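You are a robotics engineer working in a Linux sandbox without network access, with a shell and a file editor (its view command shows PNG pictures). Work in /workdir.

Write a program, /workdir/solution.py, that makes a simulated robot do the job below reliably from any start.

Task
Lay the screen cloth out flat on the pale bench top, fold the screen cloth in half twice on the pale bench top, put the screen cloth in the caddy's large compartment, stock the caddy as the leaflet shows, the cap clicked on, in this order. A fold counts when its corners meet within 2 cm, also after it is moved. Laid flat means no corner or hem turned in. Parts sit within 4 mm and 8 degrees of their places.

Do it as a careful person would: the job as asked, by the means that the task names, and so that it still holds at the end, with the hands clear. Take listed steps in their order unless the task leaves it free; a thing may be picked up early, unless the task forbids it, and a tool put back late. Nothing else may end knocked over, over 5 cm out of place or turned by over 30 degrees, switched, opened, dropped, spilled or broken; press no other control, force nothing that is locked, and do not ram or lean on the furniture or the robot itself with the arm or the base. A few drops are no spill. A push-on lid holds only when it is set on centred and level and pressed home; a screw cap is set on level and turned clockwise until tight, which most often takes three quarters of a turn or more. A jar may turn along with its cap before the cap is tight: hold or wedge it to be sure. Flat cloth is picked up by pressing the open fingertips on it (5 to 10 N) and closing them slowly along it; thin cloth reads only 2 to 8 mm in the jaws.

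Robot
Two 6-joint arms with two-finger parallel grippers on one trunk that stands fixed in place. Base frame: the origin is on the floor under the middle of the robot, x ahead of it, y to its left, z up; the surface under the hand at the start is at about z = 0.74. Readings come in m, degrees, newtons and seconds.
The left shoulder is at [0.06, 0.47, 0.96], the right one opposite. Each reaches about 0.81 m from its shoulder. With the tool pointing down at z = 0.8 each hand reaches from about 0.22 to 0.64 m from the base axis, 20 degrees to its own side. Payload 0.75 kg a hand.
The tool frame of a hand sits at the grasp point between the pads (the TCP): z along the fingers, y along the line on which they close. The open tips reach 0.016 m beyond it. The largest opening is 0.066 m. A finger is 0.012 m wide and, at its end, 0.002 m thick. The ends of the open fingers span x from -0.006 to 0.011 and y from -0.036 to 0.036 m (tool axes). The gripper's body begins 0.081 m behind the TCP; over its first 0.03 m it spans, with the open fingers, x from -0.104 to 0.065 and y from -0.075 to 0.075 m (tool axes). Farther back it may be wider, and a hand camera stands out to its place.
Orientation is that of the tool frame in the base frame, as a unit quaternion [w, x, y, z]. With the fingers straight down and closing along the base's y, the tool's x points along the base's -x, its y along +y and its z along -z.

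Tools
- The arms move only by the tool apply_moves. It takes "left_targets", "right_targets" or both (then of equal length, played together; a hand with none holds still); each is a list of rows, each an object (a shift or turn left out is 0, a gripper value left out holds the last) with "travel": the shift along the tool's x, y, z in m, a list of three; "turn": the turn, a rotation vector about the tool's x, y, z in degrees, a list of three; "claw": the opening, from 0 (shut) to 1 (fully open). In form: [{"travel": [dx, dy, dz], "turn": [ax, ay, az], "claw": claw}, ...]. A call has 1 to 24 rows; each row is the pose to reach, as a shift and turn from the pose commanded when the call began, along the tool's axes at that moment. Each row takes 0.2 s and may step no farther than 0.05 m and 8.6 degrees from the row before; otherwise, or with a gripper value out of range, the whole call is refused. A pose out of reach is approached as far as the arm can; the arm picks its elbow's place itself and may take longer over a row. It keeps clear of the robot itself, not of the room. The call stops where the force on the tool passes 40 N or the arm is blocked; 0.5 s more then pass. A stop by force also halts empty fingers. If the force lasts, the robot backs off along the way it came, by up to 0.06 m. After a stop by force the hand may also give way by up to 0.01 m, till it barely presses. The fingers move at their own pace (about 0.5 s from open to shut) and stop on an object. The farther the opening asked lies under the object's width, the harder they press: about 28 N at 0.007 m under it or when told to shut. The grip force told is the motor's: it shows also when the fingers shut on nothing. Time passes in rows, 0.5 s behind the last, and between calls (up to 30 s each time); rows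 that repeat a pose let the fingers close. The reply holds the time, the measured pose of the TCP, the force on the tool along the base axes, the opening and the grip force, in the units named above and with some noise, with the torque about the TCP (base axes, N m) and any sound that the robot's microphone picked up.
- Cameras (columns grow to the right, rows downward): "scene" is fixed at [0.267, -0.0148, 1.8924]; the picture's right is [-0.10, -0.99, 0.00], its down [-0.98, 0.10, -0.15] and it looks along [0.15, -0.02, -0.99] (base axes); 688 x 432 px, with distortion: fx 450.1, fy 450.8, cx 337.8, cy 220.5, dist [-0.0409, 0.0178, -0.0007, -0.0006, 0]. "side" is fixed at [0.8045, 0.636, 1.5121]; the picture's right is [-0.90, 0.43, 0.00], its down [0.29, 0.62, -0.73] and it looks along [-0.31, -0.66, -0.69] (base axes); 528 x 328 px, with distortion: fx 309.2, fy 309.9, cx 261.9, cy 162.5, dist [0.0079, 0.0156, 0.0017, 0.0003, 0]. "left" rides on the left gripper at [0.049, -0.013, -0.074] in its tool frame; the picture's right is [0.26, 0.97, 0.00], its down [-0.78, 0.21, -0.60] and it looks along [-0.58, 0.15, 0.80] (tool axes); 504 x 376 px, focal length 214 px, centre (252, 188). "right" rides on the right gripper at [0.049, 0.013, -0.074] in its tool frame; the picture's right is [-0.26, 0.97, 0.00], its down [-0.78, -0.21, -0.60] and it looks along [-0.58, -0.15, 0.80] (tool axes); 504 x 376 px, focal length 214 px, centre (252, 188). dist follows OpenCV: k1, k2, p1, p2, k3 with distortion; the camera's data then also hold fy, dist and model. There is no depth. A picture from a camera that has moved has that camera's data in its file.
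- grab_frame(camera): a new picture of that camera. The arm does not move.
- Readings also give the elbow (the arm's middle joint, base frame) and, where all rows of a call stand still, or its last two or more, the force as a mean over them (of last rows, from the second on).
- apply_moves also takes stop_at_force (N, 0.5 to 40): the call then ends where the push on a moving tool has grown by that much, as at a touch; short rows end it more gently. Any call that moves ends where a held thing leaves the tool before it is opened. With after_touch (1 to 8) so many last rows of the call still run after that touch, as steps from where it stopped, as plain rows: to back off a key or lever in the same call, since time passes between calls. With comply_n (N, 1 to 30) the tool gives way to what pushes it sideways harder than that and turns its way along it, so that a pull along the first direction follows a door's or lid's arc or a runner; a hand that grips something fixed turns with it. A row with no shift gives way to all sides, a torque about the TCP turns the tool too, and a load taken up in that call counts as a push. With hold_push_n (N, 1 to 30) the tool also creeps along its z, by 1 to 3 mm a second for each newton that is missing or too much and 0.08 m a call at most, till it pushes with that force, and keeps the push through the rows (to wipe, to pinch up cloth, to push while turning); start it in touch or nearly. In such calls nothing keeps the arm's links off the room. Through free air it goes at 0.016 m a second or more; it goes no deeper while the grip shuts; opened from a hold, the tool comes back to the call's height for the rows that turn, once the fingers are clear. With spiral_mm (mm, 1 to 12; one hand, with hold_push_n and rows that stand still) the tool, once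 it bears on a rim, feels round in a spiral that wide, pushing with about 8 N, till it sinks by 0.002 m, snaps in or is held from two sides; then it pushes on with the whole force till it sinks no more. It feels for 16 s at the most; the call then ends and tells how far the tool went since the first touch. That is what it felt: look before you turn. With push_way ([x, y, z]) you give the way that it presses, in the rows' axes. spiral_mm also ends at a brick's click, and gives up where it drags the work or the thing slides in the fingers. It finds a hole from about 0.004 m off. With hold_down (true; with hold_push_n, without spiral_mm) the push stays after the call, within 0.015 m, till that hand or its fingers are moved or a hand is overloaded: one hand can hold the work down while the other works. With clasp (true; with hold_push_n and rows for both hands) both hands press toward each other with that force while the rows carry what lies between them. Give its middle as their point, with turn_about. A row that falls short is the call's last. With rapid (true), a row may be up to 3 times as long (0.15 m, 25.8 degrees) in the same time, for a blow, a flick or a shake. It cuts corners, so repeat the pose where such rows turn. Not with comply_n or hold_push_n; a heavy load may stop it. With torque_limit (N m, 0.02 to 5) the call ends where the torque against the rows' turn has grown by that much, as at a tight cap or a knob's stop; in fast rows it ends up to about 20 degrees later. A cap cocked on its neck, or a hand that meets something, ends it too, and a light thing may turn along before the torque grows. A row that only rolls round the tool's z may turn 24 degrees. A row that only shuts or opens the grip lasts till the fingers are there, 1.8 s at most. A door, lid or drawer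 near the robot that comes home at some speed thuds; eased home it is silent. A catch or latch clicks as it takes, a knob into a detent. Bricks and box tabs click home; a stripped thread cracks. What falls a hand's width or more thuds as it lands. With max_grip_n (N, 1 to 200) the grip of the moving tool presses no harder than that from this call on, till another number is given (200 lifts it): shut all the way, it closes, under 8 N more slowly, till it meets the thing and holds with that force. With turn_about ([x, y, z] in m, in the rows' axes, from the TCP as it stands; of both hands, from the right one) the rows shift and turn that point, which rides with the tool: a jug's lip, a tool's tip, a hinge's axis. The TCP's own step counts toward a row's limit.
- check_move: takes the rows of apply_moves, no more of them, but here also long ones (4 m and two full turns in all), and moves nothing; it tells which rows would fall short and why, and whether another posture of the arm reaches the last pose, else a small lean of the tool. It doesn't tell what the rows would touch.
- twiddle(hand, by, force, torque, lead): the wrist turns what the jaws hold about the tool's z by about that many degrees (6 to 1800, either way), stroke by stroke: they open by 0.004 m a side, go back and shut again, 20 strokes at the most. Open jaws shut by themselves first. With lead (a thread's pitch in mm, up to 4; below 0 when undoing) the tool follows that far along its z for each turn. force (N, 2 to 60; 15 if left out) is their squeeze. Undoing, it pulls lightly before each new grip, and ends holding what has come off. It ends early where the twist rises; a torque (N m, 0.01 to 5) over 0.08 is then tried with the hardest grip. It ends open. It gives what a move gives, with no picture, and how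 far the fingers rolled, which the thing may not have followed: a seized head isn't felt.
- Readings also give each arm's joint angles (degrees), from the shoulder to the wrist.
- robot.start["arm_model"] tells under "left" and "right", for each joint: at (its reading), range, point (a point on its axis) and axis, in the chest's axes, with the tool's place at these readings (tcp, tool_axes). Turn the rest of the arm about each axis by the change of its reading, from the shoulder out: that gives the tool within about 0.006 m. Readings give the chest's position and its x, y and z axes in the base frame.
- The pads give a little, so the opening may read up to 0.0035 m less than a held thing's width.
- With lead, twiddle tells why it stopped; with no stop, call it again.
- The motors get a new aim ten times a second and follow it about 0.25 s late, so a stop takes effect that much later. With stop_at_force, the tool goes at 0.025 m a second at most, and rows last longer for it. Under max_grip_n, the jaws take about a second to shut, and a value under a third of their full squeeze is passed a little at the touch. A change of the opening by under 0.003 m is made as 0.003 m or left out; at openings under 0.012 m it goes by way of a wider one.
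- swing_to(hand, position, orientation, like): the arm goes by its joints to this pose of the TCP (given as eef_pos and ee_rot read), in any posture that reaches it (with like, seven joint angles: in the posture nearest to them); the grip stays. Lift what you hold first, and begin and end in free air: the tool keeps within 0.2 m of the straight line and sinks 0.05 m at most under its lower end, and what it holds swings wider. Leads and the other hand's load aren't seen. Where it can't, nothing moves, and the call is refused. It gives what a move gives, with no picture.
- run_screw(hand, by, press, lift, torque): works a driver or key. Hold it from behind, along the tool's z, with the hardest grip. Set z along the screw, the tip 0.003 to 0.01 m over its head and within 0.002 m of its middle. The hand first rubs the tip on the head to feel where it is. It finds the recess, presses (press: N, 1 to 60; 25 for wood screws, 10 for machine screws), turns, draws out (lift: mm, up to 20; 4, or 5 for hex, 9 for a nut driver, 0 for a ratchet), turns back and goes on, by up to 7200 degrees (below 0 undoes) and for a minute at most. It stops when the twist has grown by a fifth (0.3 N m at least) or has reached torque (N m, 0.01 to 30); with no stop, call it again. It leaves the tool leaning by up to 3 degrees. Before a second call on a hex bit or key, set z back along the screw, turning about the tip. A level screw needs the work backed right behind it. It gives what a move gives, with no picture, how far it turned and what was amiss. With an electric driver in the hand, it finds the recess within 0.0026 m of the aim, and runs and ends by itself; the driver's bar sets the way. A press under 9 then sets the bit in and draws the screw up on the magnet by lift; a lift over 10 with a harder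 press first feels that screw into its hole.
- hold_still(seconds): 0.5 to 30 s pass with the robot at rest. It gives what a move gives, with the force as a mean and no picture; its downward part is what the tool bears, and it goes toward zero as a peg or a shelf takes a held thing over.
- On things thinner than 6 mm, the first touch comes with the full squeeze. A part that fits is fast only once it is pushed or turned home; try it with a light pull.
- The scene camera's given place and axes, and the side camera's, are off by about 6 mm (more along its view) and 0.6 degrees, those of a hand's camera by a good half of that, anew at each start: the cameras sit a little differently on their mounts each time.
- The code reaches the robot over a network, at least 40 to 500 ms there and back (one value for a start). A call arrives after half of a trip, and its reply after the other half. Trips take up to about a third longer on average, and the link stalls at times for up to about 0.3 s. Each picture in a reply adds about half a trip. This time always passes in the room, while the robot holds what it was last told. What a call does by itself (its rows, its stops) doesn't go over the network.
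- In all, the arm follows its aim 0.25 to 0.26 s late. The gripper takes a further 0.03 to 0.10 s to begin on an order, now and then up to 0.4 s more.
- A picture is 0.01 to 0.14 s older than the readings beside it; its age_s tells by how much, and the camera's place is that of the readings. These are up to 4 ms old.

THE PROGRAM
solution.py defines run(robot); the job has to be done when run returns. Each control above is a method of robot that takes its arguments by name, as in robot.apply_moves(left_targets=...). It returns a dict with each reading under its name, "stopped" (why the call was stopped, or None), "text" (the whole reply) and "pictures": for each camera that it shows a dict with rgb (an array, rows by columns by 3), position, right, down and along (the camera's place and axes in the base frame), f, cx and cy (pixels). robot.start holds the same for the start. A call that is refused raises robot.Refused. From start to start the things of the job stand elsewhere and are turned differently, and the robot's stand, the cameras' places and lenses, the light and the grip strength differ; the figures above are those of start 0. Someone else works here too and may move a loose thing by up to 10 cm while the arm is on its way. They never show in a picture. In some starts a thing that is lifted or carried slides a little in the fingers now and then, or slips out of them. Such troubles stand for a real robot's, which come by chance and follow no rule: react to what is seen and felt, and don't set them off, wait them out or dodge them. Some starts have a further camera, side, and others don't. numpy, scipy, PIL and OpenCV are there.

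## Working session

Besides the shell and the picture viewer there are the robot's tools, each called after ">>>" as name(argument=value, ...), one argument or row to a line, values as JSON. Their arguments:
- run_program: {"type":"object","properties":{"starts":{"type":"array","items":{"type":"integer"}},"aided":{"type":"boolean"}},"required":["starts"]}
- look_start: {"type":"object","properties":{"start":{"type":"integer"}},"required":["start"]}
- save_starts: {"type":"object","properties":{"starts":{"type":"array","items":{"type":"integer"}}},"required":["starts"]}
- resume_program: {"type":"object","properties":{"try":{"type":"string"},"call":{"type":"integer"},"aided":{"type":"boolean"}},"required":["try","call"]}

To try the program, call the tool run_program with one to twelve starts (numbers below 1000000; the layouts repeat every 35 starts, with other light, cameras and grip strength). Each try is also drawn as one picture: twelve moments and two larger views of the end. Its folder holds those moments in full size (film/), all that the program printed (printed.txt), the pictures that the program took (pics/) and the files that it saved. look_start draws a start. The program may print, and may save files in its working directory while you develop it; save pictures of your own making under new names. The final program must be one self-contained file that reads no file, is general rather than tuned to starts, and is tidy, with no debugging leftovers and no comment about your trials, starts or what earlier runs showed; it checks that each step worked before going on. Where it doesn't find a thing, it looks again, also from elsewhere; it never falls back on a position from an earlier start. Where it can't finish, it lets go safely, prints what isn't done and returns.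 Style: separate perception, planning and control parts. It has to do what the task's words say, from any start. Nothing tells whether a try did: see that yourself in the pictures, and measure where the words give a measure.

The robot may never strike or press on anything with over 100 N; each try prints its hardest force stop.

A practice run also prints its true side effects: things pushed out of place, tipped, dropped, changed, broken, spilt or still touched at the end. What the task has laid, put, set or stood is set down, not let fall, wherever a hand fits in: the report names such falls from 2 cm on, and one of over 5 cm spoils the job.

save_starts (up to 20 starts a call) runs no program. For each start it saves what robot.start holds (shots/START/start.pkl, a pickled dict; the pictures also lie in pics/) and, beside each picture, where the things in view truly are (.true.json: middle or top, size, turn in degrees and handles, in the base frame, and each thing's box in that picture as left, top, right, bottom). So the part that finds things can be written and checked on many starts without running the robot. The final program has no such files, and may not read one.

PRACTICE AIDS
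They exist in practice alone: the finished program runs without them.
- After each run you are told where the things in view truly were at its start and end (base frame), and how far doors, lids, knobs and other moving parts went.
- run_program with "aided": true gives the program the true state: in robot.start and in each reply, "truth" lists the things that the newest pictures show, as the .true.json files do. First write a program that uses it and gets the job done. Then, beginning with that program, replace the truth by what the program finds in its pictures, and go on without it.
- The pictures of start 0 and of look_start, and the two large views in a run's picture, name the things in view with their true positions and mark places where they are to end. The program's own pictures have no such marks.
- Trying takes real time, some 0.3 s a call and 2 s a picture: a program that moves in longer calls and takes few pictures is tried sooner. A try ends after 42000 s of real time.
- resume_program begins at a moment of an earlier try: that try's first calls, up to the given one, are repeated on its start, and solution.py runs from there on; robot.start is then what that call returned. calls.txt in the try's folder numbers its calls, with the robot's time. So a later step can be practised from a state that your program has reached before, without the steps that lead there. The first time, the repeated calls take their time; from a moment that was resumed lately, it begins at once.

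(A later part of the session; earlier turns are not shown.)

```bash
cd /workdir; cat src/31_plan_hands.py src/30_plan_base.py
```

```text
# ======================================================================================
# Planning: pinches, and ways for one or two hands that hold the cloth
# ======================================================================================

PINCH_OPENING = 0.035
ROW_STEP = 0.03
WRIST_REACH = 0.592


def lean_to_reach(side, tips, hand=HAND + TIP[2], reach=WRIST_REACH):
    """How far the fingers must lean away from the shoulder to bring their tips to these points; 180 out of reach."""
    way = np.asarray(tips) - SHOULDER[side]
    share = (length(way) ** 2 + hand ** 2 - reach ** 2) / (2 * hand * length(way))
    lean = np.degrees(np.arctan2(way[..., 2], length(way[..., :2])) + np.arcsin(np.clip(share, -1, 1)))
    return np.where(share < 0.99, lean, 180.0)


def reaching(errors, tip, yaw, tilt=0.0, roll=0.0):
    """A pose with the fingers tilted towards the heading yaw and rolled to the right of it,
    and leaning outwards no more than they must; or None."""
    radial = rot_z(heading(tip - SHOULDER[errors.side]))
    axes = radial.T @ hand_axes(yaw, tilt) @ rot_x(roll)
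    out, across, up = axes[:, 2] * (HAND + TIP[2])
    least = lean_to_reach(errors.side, tip, np.hypot(out, up), np.sqrt(WRIST_REACH ** 2 - across ** 2))
    for lean in np.arange(max(least - np.degrees(np.arctan2(out, -up)), 0), 95, 2.0):
        pose = Pose.with_tip(tip, radial @ rot_y(-lean) @ axes)
        if reach_left(errors, pose) > 1.5:
            return pose
    return None


def level_tilt(side, tip, yaw):
    """The least tilt with which level fingertips reach a point; 0 if there is none."""
    tilts = np.array(sorted(range(-32, 42, 2), key=abs))
    wrists = [Pose.with_tip(tip, hand_axes(yaw, tilt)).point([0, 0, -HAND]) for tilt in tilts]
    return float(tilts[np.argmax(length(np.array(wrists) - SHOULDER[side]) < WRIST_REACH)])


def filled_in(keys, turning=6.0):
    """Rows from key to key; a key is x, y, z, a heading, and anything else that changes evenly."""
    keys = np.array(keys, float)
    counts = np.maximum(length(np.diff(keys[:, :3], axis=0)) / ROW_STEP, abs(np.diff(keys[:, 3])) / turning).astype(int) + 1
    return np.vstack([np.linspace(a, b, count + 1)[1:] for a, b, count in zip(keys, keys[1:], counts)])


def hand_path(errors, rows):
    """Poses for rows of x, y, z, yaw, tilt and perhaps roll; None if one is out of reach."""
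    path = []
    for row in rows:
        path.append(reaching(errors, np.array(row[:3]), *row[3:]))
        if path[-1] is None:
            return None
    return path


def bar_tip(side, key):
    """Where a hand's tips are for a key of the bar: the middle, heading and length of the line from left to right."""
    return np.r_[key[:2] + MIRROR[side] * key[4] / 2 * direction(key[3]), key[2]]


def bar_paths(errors, keys, twists, tilts=(0, 0)):
    """Poses of both hands for keys of the bar. Near the bench they tilt further, if that keeps the fingertips level."""
    paths = {}
    low = np.array(keys)[:, 2] < BENCH_Z + 0.05
    level = [max([tilt] + [level_tilt(side, bar_tip(side, key), key[3] + twists[side]) for key in np.array(keys)[low]], key=abs)
             for side, tilt in zip(SIDES, tilts)]
    rows = filled_in(np.c_[keys, np.where(low[:, None], level, tilts)])
    for i, side in enumerate(SIDES):
        paths[side] = hand_path(errors[side], [[*bar_tip(side, row), row[3] + twists[side], row[5 + i]] for row in rows])
        if paths[side] is None:
            return None
    return paths


def paths_clear(paths, solids, margin=0.003):
    """Whether there are paths, and hands with shut fingers keep clear of each other and of the solids on them."""
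    if paths is None or None in paths.values():
        return False
    some = {side: path[::-2] for side, path in paths.items()}
    return (all(clearance(hand_balls(pose, 0.004), solids) > margin for path in some.values() for pose in path)
            and (len(some) == 1 or paths_apart(some) > 0.008))


@dataclass
class Spot:
    """A place on the cloth to pinch. The fingers raise a ridge with this heading, give or take the slack."""
    place: np.ndarray
    ridge: float
    slack: float = 30.0
    opening: float = PINCH_OPENING
    floor: float = BENCH_Z


@dataclass
class Pinch:
    """A way to pinch a spot with both fingertips on the bench."""
    place: np.ndarray
    yaw: float
    tilt: float
    opening: float
    cost: float = 0.0
    floor: float = BENCH_Z
    roll: float = 0.0

    def above(self, height):
        """The pose with the fingertips' lowest edge so high over the floor."""
        lowest = 0.005 * abs(np.sin(np.radians(self.tilt)))
        return Pose.with_tip(at_height(self.place, self.floor + height + lowest), hand_axes(self.yaw, self.tilt) @ rot_x(self.roll))

    def dipping(self, way, angle):
        """The same with the hand rolled, so that the finger on the side of the heading way is the lower."""
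        return replace(self, roll=angle * np.sign(wrap(way - self.yaw)))

    def key(self, height):
        return [*self.place, self.floor + height, self.yaw, self.tilt]

    def hovering(self, errors):
        return reaching(errors, at_height(self.place, SAFE_Z), self.yaw, self.tilt)

    def possible(self, errors, solids):
        return (all(reach_left(errors, self.above(height)) > 1 for height in (-0.004, 0.035))
                and self.hovering(errors) is not None
                and all(clearance(hand_balls(self.above(height), self.opening + 0.004), solids) > 0.003
                        for height in (0, 0.03, 0.07)))


def pinches(errors, spot, solids):
    """The ways for one hand to pinch a spot, best first."""
    found, radial = [], heading(spot.place - SHOULDER[errors.side][:2])
    if lean_to_reach(errors.side, at_height(spot.place, BENCH_Z)) > 42:
        return found
    for flip, off in itertools.product((0, 180), np.arange(-90, 90, 15.0)):
        yaw = radial + wrap(spot.ridge + flip + off - radial)
        least = level_tilt(errors.side, at_height(spot.place, BENCH_Z), yaw)
        for tilt in (least + np.copysign(more, least) for more in (0, 12, 24)) if abs(off) <= spot.slack else ():
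            cost = (off / 40) ** 2 + (tilt / 35) ** 2 + ((yaw - radial) / 200) ** 2
            option = Pinch(spot.place, yaw, tilt, spot.opening, cost, spot.floor)
            if abs(tilt) < 42 and option.possible(errors, solids):
                found.append(option)
                break
    return sorted(found, key=lambda option: option.cost)


def both_fit(errors, grips):
    """Whether the hands can come to their pinches together."""
    over = {side: grip.hovering(errors[side]) for side, grip in grips.items()}
    return (min(arms_apart(over), arms_apart({side: grip.above(0) for side, grip in grips.items()})) > 0.016
            and transit({side: stowed(side) for side in SIDES}, over, 0.25) is not None)


def pinch_pairs(errors, spots, solids):
    """The ways to pinch two spots, the first with the left hand, best first."""
    left = pinches(errors["left"], spots[0], solids)
    right = pinches(errors["right"], spots[1], solids) if left else []
    for pair in sorted(itertools.product(left, right), key=lambda pair: pair[0].cost + pair[1].cost):
        if both_fit(errors, dict(zip(SIDES, pair))):
            yield dict(zip(SIDES, pair))


def bar_between(grips, height=0.0):
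    """The key of the bar between two pinches, and each hand's yaw against it."""
    left, right = (grips[side].place for side in SIDES)
    way = -90 + wrap(heading(right - left) + 90)
    return np.r_[(left + right) / 2, BENCH_Z + height, way, length(right - left)], {side: grips[side].yaw - way for side in SIDES}


def room_at(bench, places):
    """How far places on the bench are from its edges and from the things on it."""
    solids = [bench.tray, bench.caddy, *bench.standing()]
    return np.min([solid.beside(places) - 0.06 * (solid.top > CARRY_Z) for solid in solids]
                  + [places[..., 0] - bench.corner[0] + 0.005, bench.corner[0] + 0.46 - places[..., 0]], axis=0)


def over_work_area(errors, bench, z):
    place = bench.work_area().middle / 2 + [0.18, 0.01 - 0.05 * MIRROR[errors.side]]
    return reaching(errors, at_height(place, z), heading(place - SHOULDER[errors.side][:2]))


def paying_out(hang, end=0.008):
    """Ways back from the end, and heights, along which a hanging cloth first grazes the bench and is then paid out."""
    return [(hang + 0.04, hang + 0.012), (hang - 0.025, hang - 0.02), (0.42 * hang, max(0.55 * hang, end + 0.03)), (0.0, end)]


@dataclass
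class Trail:
    """How a hanging cloth is to be laid down behind the fingertips."""
    steps: list             # the fingertips' ways back from the end, and their heights
    shape: list             # the cloth's outline about the end: ahead, to the left
    ways: dict              # the headings in which the fingertips may travel, each with a cost
    rate: object = None     # gives further costs for ends and a heading, if it matters where the cloth lies

    def keys(self, end, way, *rest):
        return np.array([[*(end - back * direction(way)), BENCH_Z + height, *rest] for back, height in self.steps])

    def sites(self, bench, sides, gap=0.0):
        """Costs, ends and headings, best first."""
        grid = Grid(bench.place(0.02, 0.84), bench.place(0.42, 0.26), 0.0125)
        ends, sites = grid.xy.reshape(-1, 2), []
        outline = resampled(np.array(self.shape), 0.03)
        for way, cost in self.ways.items():
            room = room_at(bench, ends[:, None] + outline @ rot_z(way)[:2, :2].T).min(1)
            cost = cost + (self.rate(ends, way) if self.rate else 0) + (np.maximum(0.022 - room, 0) / 0.012) ** 2
            for side, (back, height) in itertools.product(sides, (self.steps[0], (0, 0.008))):
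                tips = ends - back * direction(way) + [0, -MIRROR[side] * gap / 2] @ rot_z(wrap(way, 180))[:2, :2].T
                lean = np.maximum(lean_to_reach(side, at_height(tips, BENCH_Z + height)), 0)
                cost = cost + (lean / (25 if back == 0 else 60)) ** 2 + 50 * (lean > (42 if back == 0 else 90))
                cost = cost + (np.maximum(tips[:, 0] - bench.corner[0] - 0.44, 0) / 0.01) ** 2 + (np.maximum(0.23 - tips[:, 0], 0) / 0.02) ** 2
            sites += [(cost[i], ends[i], way) for i in np.argsort(cost)[:40:5]]
        return sorted(sites, key=lambda site: site[0])


# ======================================================================================
# Planning: reach, room and ways through free air
# ======================================================================================

JOINT_LIMITS = np.array([[-165, 165], [-98, 67.5], [20, 170], [-120, 120], [12, 120], [-168, 168]])
SAFE_Z = BENCH_Z + 0.16           # empty fingertips at this height pass over all that stands near


def reach_left(errors, pose):
    """How many degrees the tightest joint has to spare at a pose; negative out of reach."""
    joints = errors.motor_angles(pose)
    return float(min((joints - JOINT_LIMITS[:, 0]).min(), (JOINT_LIMITS[:, 1] - joints).min()))


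def ball_box(low, high, radius):
    """Balls (x, y, z, radius) that fill a box."""
    ticks = [np.linspace(a + radius, b - radius, int(np.ceil((b - a) / radius / 1.3))) for a, b in zip(low, high)]
    return np.array([[*centre, radius * 1.1] for centre in itertools.product(*ticks)])


HAND_BALLS = np.vstack([ball_box([-0.042, -0.075, -0.125], [0.042, 0.075, -0.081], 0.02),
                        ball_box([-0.04, -0.04, -0.2], [0.04, 0.04, -0.125], 0.035),
                        ball_box([-0.116, -0.026, -0.145], [-0.04, 0.026, -0.085], 0.025),
                        ball_box([0.03, -0.03, -0.11], [0.068, 0.03, -0.066], 0.018), [[0, 0, -HAND, 0.042]]])


def hand_balls(pose, opening):
    """The hand as balls (x, y, z, radius) in the base frame. The fingers taper towards their tips."""
    rise = np.array([0.002, 0.008, 0.015, 0.024, 0.035, 0.048, 0.063, 0.08])
    radius = 0.002 + 0.19 * rise
    fingers = [np.c_[TIP[0] + edge * 0.004 + 0 * rise, sign * (opening / 2 + radius), TIP[2] - rise, radius]
               for sign in (-1, 1) for edge in (-1, 1)]
    balls = np.vstack([*fingers, HAND_BALLS])
    return np.c_[pose.point(balls[:, :3]), balls[:, 3]]


def arm_balls(side, pose, opening=FULL_OPENING):
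    joints, wrist = inverse(side, pose), pose.place - HAND * pose.axes[:, 2]
    elbow = SHOULDER[side] + rot_z(MIRROR[side] * joints[0]) @ rot_y(joints[1]) @ UPPER_ARM
    return np.vstack([hand_balls(pose, opening), np.c_[np.linspace(wrist, elbow, 7), np.full(7, 0.042)]])


def arms_apart(poses):
    left, right = (arm_balls(side, poses[side]) for side in SIDES)
    return float((cdist(left[:, :3], right[:, :3]) - left[:, 3:] - right[:, 3]).min())


def clearance(balls, solids):
    """The least distance between the balls and the solids, as far as it is under 0.03."""
    low, high = (balls[:, :3] - balls[:, 3:]).min(0), (balls[:, :3] + balls[:, 3:]).max(0)
    middle, extent = (low + high)[:2] / 2, length(high[:2] - low[:2]) / 2
    near = [solid for solid in solids if solid.top > low[2] - 0.03
            and np.hypot(*(solid.middle[:2] - middle)) < extent + np.hypot(*solid.half) + solid.radius + 0.03]
    return min([float((solid.distance(balls[:, :3]) - balls[:, 3]).min()) for solid in near], default=0.03)


def polar_pose(side, azimuth, reach, z, lean=0.0, twist=0.0):
    """A pose at an azimuth (towards the robot's middle) and a reach from the shoulder."""
    yaw = MIRROR[side] * azimuth
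    return Pose(at_height(SHOULDER[side][:2] + reach * direction(yaw), z),
                hand_axes(yaw, lean) @ rot_z(-MIRROR[side] * twist))


def stowed(side):
    """Over the robot's own base, where the hand hides nothing of the bench."""
    return polar_pose(side, 88, 0.24, 1.04)


def paths_apart(paths):
    """The least distance between the arms as they follow their paths row by row."""
    count = max(len(path) for path in paths.values())
    return min(arms_apart({side: path[min(row, len(path) - 1)] for side, path in paths.items()}) for row in range(count))


def transit(starts, goals, speed):
    """Paths that take the hands to their goals, one waiting for the other where they would meet."""
    paths = {side: around(side, starts[side], goals[side], speed) if side in goals else [starts[side]] for side in SIDES}
    options = [paths] + [{**paths, side: [starts[side]] * wait + paths[side]} for wait in (4, 8, 16, 32) for side in goals]
    for option in options:
        if paths_apart(option) > np.clip(arms_apart(starts) - 0.002, 0.004, 0.015):
            return {side: option[side] for side in goals}
    return None


def ways_home(starts, speed):
    """Each hand with its path to where it is stowed; first the one that passes the other with more room."""
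    ways = [(side, around(side, starts[side], stowed(side), speed)) for side in SIDES]
    return sorted(ways, key=lambda way: -paths_apart({**{side: [starts[side]] for side in SIDES}, way[0]: way[1]}))
```

```bash
cd /workdir/dev; python3 build.py dbg.py; cat > b60.py <<'E'
from a23 import *
import itertools
def errs(run):
    d=pickle.load(open('/workdir/runs/%s/ready.pkl'%run,'rb')); E={}
    for s in SIDES: E[s]=ArmErrors(s); E[s].values=d['arms'][s]['e']
    return E
for run in ('115_start187','115_start191'):
    L=open('/workdir/runs/%s/log.txt'%run).read().split('\n'); seen=-99
    for l in L:
        if 'no way' in l:
            n=int(re.match(r'\[(\d+)',l)[1])
            if n-seen<20: continue
            seen=n
            f=max((f for f in glob.glob('/workdir/runs/%s/c*.pkl'%run) if int(re.search(r'/c(\d+)',f)[1])<=n),key=lambda f:int(re.search(r'/c(\d+)',f)[1]))
            b,V,d=loadc(f); E=errs(run); b.fold_faces=direction(148)
            fold,inward=b.cloth.side_facing(b.fold_faces); yaw=heading(inward)+RIDGE_SKEW; solids=b.solids()
            print(f,lib.mm(fold),round(yaw),'corner',b.corner, 'n grips',len(list(spine_grips(E,b,fold,inward))), bool(plan_second_fold(E,b)))
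            for draw,(roll,opening),tilt in itertools.product(RIDGE_DRAWS,((0,0.064),(-10,0.05)),(30,35,25,40,45)):
                first = Pinch(fold + 0.015 * inward + FOLD_OFFSET * direction(yaw + 90), yaw, tilt, 0.046, roll=-2)
                drawn = first.place - draw * direction(yaw)
                grips = {"left": replace(first, place=drawn, roll=0), "right": Pinch(drawn + RIDGE_SPAN * direction(yaw), yaw, tilt - 37, opening, roll=roll)}
                print('  ',draw,roll,tilt,first.possible(E['left'],solids),[(g.possible(E[s],solids),round(reach_left(E[s],g.above(-0.004))),round(1000*clearance(hand_balls(g.above(0),g.opening+.004),solids))) for s,g in grips.items()], bool(transit({"left": grips["left"].above(RIDGE_LIFT), "right": stowed("right")},{"right": beside_ridge(E["right"], grips["right"])}, 0.25)) if beside_ridge(E["right"], grips["right"]) else None)
E
python3 b60.py
```

```text
/workdir/runs/115_start187/c750_f42.pkl [347, 12] -34 corner [0.246 0.48 ] n grips 0 False
   0.035 0 30 True [(False, 8, -5), (True, 8, 91)] True
   0.035 0 35 True [(False, 7, -5), (True, 9, 85)] True
   0.035 0 25 True [(False, 13, -6), (True, 7, 92)] True
   0.035 0 40 True [(False, 8, -5), (True, 9, 78)] True
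   0.035 0 45 False [(False, 6, -6), (True, 10, 70)] True
   0.035 -10 30 True [(False, 8, -5), (True, 16, 93)] True
   0.035 -10 35 True [(False, 7, -5), (True, 17, 91)] True
   0.035 -10 25 True [(False, 13, -6), (True, 15, 94)] True
   0.035 -10 40 True [(False, 8, -5), (True, 17, 85)] True
   0.035 -10 45 False [(False, 6, -6), (True, 17, 79)] True
   0.026 0 30 True [(False, 9, -3), (True, 8, 99)] True
   0.026 0 35 True [(False, 7, -4), (True, 8, 90)] True
   0.026 0 25 True [(False, 14, -2), (True, 6, 101)] True
   0.026 0 40 True [(False, 8, -5), (True, 9, 82)] True
   0.026 0 45 False [(False, 8, -6), (True, 9, 75)] True
   0.026 -10 30 True [(False, 9, -3), (True, 16, 102)] True
   0.026 -10 35 True [(False, 7, -4), (True, 16, 97)] True
   0.026 -10 25 True [(False, 14, -2), (True, 14, 104)] True
   0.026 -10 40 True [(False, 8, -5), (True, 17, 90)] True
   0.026 -10 45 False [(False, 8, -6), (True, 17, 82)] True
/workdir/runs/115_start187/c1048_f65.pkl [367, 4] -33 corner [0.246 0.48 ] n grips 0 False
   0.035 0 30 True [(False, 10, -3), (True, 5, 104)] True
   0.035 0 35 True [(False, 7, -4), (True, 6, 96)] True
   0.035 0 25 True [(False, 15, -2), (True, 3, 112)] True
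   0.035 0 40 True [(False, 8, -6), (True, 7, 87)] True
   0.035 0 45 True [(False, 10, -7), (True, 8, 79)] True
   0.035 -10 30 True [(False, 10, -3), (True, 14, 110)] True
   0.035 -10 35 True [(False, 7, -4), (True, 15, 102)] True
   0.035 -10 25 True [(False, 15, -2), (True, 12, 162)] True
   0.035 -10 40 True [(False, 8, -6), (True, 15, 94)] True
   0.035 -10 45 True [(False, 10, -7), (True, 16, 86)] True
   0.026 0 30 True [(False, 11, 0), (True, 4, 110)] True
   0.026 0 35 True [(False, 8, -1), (True, 6, 102)] True
   0.026 0 25 True [(False, 16, 1), (True, 3, 119)] True
   0.026 0 40 True [(False, 8, -2), (True, 7, 93)] True
   0.026 0 45 True [(False, 11, -3), (True, 7, 84)] True
   0.026 -10 30 True [(False, 11, 0), (True, 13, 164)] True
   0.026 -10 35 True [(False, 8, -1), (True, 14, 107)] True
   0.026 -10 25 True [(False, 16, 1), (True, 12, 155)] True
   0.026 -10 40 True [(False, 8, -2), (True, 15, 99)] True
   0.026 -10 45 True [(False, 11, -3), (True, 15, 91)] True
/workdir/runs/115_start191/c1542_f92.pkl [341, -22] -30 corner [0.248 0.434] n grips 0 False
   0.035 0 30 True [(False, 16, -4), (True, 14, 88)] True
   0.035 0 35 False [(False, 14, -4), (True, 15, 80)] True
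   0.035 0 25 True [(False, 20, -4), (True, 12, 94)] True
   0.035 0 40 False [(False, 14, -4), (True, 15, 72)] True
   0.035 0 45 False [(False, 17, -4), (True, 16, 64)] True
   0.035 -10 30 True [(False, 16, -4), (True, 20, 90)] True
   0.035 -10 35 False [(False, 14, -4), (True, 21, 82)] True
   0.035 -10 25 True [(False, 20, -4), (True, 19, 93)] True
   0.035 -10 40 False [(False, 14, -4), (True, 22, 74)] True
   0.035 -10 45 False [(False, 17, -4), (True, 22, 67)] True
   0.026 0 30 True [(False, 17, -5), (True, 13, 93)] True
   0.026 0 35 False [(False, 14, -5), (True, 14, 85)] True
   0.026 0 25 True [(False, 21, -5), (True, 11, 102)] True
   0.026 0 40 False [(False, 14, -4), (True, 15, 77)] True
   0.026 0 45 False [(False, 16, -4), (True, 16, 68)] True
   0.026 -10 30 True [(False, 17, -5), (True, 20, 96)] True
   0.026 -10 35 False [(False, 14, -5), (True, 21, 87)] True
   0.026 -10 25 True [(False, 21, -5), (True, 18, 102)] True
   0.026 -10 40 False [(False, 14, -4), (True, 21, 79)] True
   0.026 -10 45 False [(False, 16, -4), (True, 22, 71)] True
```

```bash
cd /workdir/dev; grep -n "TRUNK" -A3 ../src/10_geometry.py ../src/24_bench.py | head -50; cat >> b60.py <<'E'
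            g=replace(first,place=first.place-0.035*direction(yaw),tilt=30,roll=0)
            for op in (0.05,0.036,0.008):
                B=hand_balls(g.above(0.012),op)
                print('XX',op,[(i,lib.mm(s.middle),lib.mm(s.half),round(s.top,3),round(1000*float((s.distance(B[:,:3])-B[:,3]).min())),int((s.distance(B[:,:3])-B[:,3]).argmin())) for i,s in enumerate(solids) if (s.distance(B[:,:3])-B[:,3]).min()<0.02])
E
python3 b60.py | grep "XX\|runs"
```

```text
../src/24_bench.py:15:TRUNK = [Solid(np.zeros(2), 0.843, half=(0.16, 0.284)), Solid(np.zeros(2), 0.808, half=(0.189, 0.5)),
../src/24_bench.py-16-         *(Solid(SHOULDER[side][:2], 0.885, 0.121) for side in SIDES)]      # what the arms keep clear of by themselves
../src/24_bench.py-17-COLLAR = 0.103                    # the height on the bottle of the collar over which the cap goes
../src/24_bench.py-18-CAP_SEAT = 0.0925                 # the height on the bottle of the cap's lower edge when it is on
--
../src/24_bench.py:148:        return TRUNK + back + [Solid(self.place(0.3, BENCH_WIDTH + 0.3), 2.0, half=(1.0, 0.3)),
../src/24_bench.py-149-                               Solid(self.place(0.45, 1.15), BENCH_Z + 0.012, half=(0.21, 0.07))]
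../src/24_bench.py-150-
../src/24_bench.py-151-    def caddy_solids(self):
/workdir/runs/115_start187/c750_f42.pkl [347, 12] -34 corner [0.246 0.48 ] n grips 0 False
XX 0.05 [(9, [333, 177], [40, 125], 0.744, 8, 24), (10, [371, 176], [0, 124], 0.758, 19, 16), (13, [331, 53], [38, 0], 0.758, -2, 25)]
XX 0.036 [(9, [333, 177], [40, 125], 0.744, 11, 24), (13, [331, 53], [38, 0], 0.758, 3, 25)]
XX 0.008 [(13, [331, 53], [38, 0], 0.758, 12, 26)]
/workdir/runs/115_start187/c1048_f65.pkl [367, 4] -33 corner [0.246 0.48 ] n grips 0 False
XX 0.05 [(9, [333, 177], [40, 125], 0.744, 12, 24), (10, [371, 176], [0, 124], 0.758, 9, 25), (13, [331, 53], [38, 0], 0.758, 4, 26)]
XX 0.036 [(9, [333, 177], [40, 125], 0.744, 17, 24), (10, [371, 176], [0, 124], 0.758, 15, 26), (13, [331, 53], [38, 0], 0.758, 8, 26)]
XX 0.008 [(13, [331, 53], [38, 0], 0.758, 18, 27)]
/workdir/runs/115_start191/c1542_f92.pkl [341, -22] -30 corner [0.248 0.434] n grips 0 False
XX 0.05 [(9, [308, 117], [40, 125], 0.744, 8, 24), (10, [346, 116], [0, 124], 0.758, 1, 16), (13, [307, -7], [38, 0], 0.758, 14, 16), (27, [308, 117], [0, 0], np.float64(0.848), 13, 78), (28, [308, 117], [0, 0], np.float64(0.856), 13, 78)]
XX 0.036 [(9, [308, 117], [40, 125], 0.744, 8, 24), (10, [346, 116], [0, 124], 0.758, 5, 16), (13, [307, -7], [38, 0], 0.758, 8, 16), (27, [308, 117], [0, 0], np.float64(0.848), 13, 78), (28, [308, 117], [0, 0], np.float64(0.856), 13, 78)]
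XX 0.008 [(9, [308, 117], [40, 125], 0.744, 8, 24), (10, [346, 116], [0, 124], 0.758, 12, 16), (13, [307, -7], [38, 0], 0.758, -2, 16), (27, [308, 117], [0, 0], np.float64(0.848), 13, 78), (28, [308, 117], [0, 0], np.float64(0.856), 13, 78)]
```

```bash
cd /workdir/dev; cat > b61.py <<'E'
import glob,re
rows=[]
for f in sorted(glob.glob('/workdir/runs/*_start*/log.txt')):
    if int(f.split('/')[3][:3])<95: continue
    gap=None; rise=None; cur=None; sp=None
    for l in open(f):
        if 'LAYERS' in l: gap=int(re.search(r'max (\d+)',l)[1])
        elif k:=re.search(r'RISE (\S+) .*share ([\d.]+)',l):
            if float(k[2])<.5: rise=float(k[1])
        elif k:=re.search(r'SPREAD (\S+) rise (\S+)',l): sp=(k[1],k[2])
        elif k:=re.search(r'STEP make its corners meet (\w+).* lee (\S+)',l):
            cur=[float(k[2]),gap,rise,k[1],f.split('/')[3]]; rows.append(cur); rise=None
        elif (k:=re.search(r'STEP put it in the caddy (\w+).* lee (\S+)',l)) and cur:
            cur+=['C',k[1],k[2],gap,sp]; cur=None; sp=None
for r in sorted(rows,key=lambda r:r[0]):
    if r[0]<8: print(*r)
E
python3 b61.py
```

```text
-3.0 18 6.5 True 115_start182 C True -4.5 19 ('11.6', '6.5')
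-2.0 23 23.2 False 115_start182
-2.0 14 11.9 True 115_start189 C True -2.0 15 ('6.0', '12.3')
-0.5 14 12.4 True 115_start184 C True -0.5 13 ('11.0', '13.3')
0.0 13 8.3 True 115_start183 C True -1.5 11 ('7.8', '8.3')
0.0 12 11.5 True 115_start190 C True 1.5 15 ('8.7', '11.5')
0.5 11 None False 115_start189
1.0 17 None False 115_start187
1.0 8 None False 115_start188
2.0 21 None False 115_start185
4.0 17 None False 115_start187
6.5 20 None False 115_start186
7.0 12 None False 115_start193
```

```bash
cd /workdir/dev; cat > e300.py <<'E'
from ed import sub
sub('src/64_fold_jobs.py',
 ('if lies_quartered(bench, 0.0005) else','if lies_quartered(bench, 0.0015) else'),
 ('if lies_in_caddy(bench, 0.002) else','if lies_in_caddy(bench, 0.003) else'),
 ('return lies_quartered(bench, 0.002) and','return lies_quartered(bench, 0.003) and'),
 ('FOLD_LEEWAY = 0.0045 ','FOLD_LEEWAY = 0.004  '))
sub('src/34_plan_folds.py',
 ('RIDGE_DRAWS = (0.035, 0.026)       ','RIDGE_DRAWS = (0.035, 0.026, 0.018)'),
 ('replace(first, place=drawn, roll=0), "right": Pinch(','replace(first, place=drawn, opening=LET_GO, roll=0),\n                 "right": Pinch('))
sub('src/63_cloth_jobs.py',('PATIENCE = 16000','PATIENCE = 20000'))
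sub('src/70_run.py',('leeway=0.006','leeway=0.007'))
sub('src/51_cloth_skills.py',('LET_GO = 0.032                    # at a smaller opening the cloth clings to the fingers\n',''))
sub('src/31_plan_hands.py',('PINCH_OPENING = 0.035\n','PINCH_OPENING = 0.035\nLET_GO = 0.032                    # at a smaller opening the cloth clings to the fingers\n'))
E
python3 e300.py; python3 build.py final; python3 und.py; df -h /workdir | tail -1; du -sh ../runs; du -sh ../runs/115_start187 ../runs/115_start187/pics; nproc; free -g | head -2
```

```text
unused ['run']
unused method Grid read
UNDEFINED register {'BANDS'}
unused method Outline box
unread attrs set()
lines 3542 longest 159 over120 116 over135 14
/dev/vda        252G   14G   68G  17% /
12G	../runs
431M	../runs/115_start187
2
               total        used        free      shared  buff/cache   available
Mem:               3           0           3           0           0           3
```

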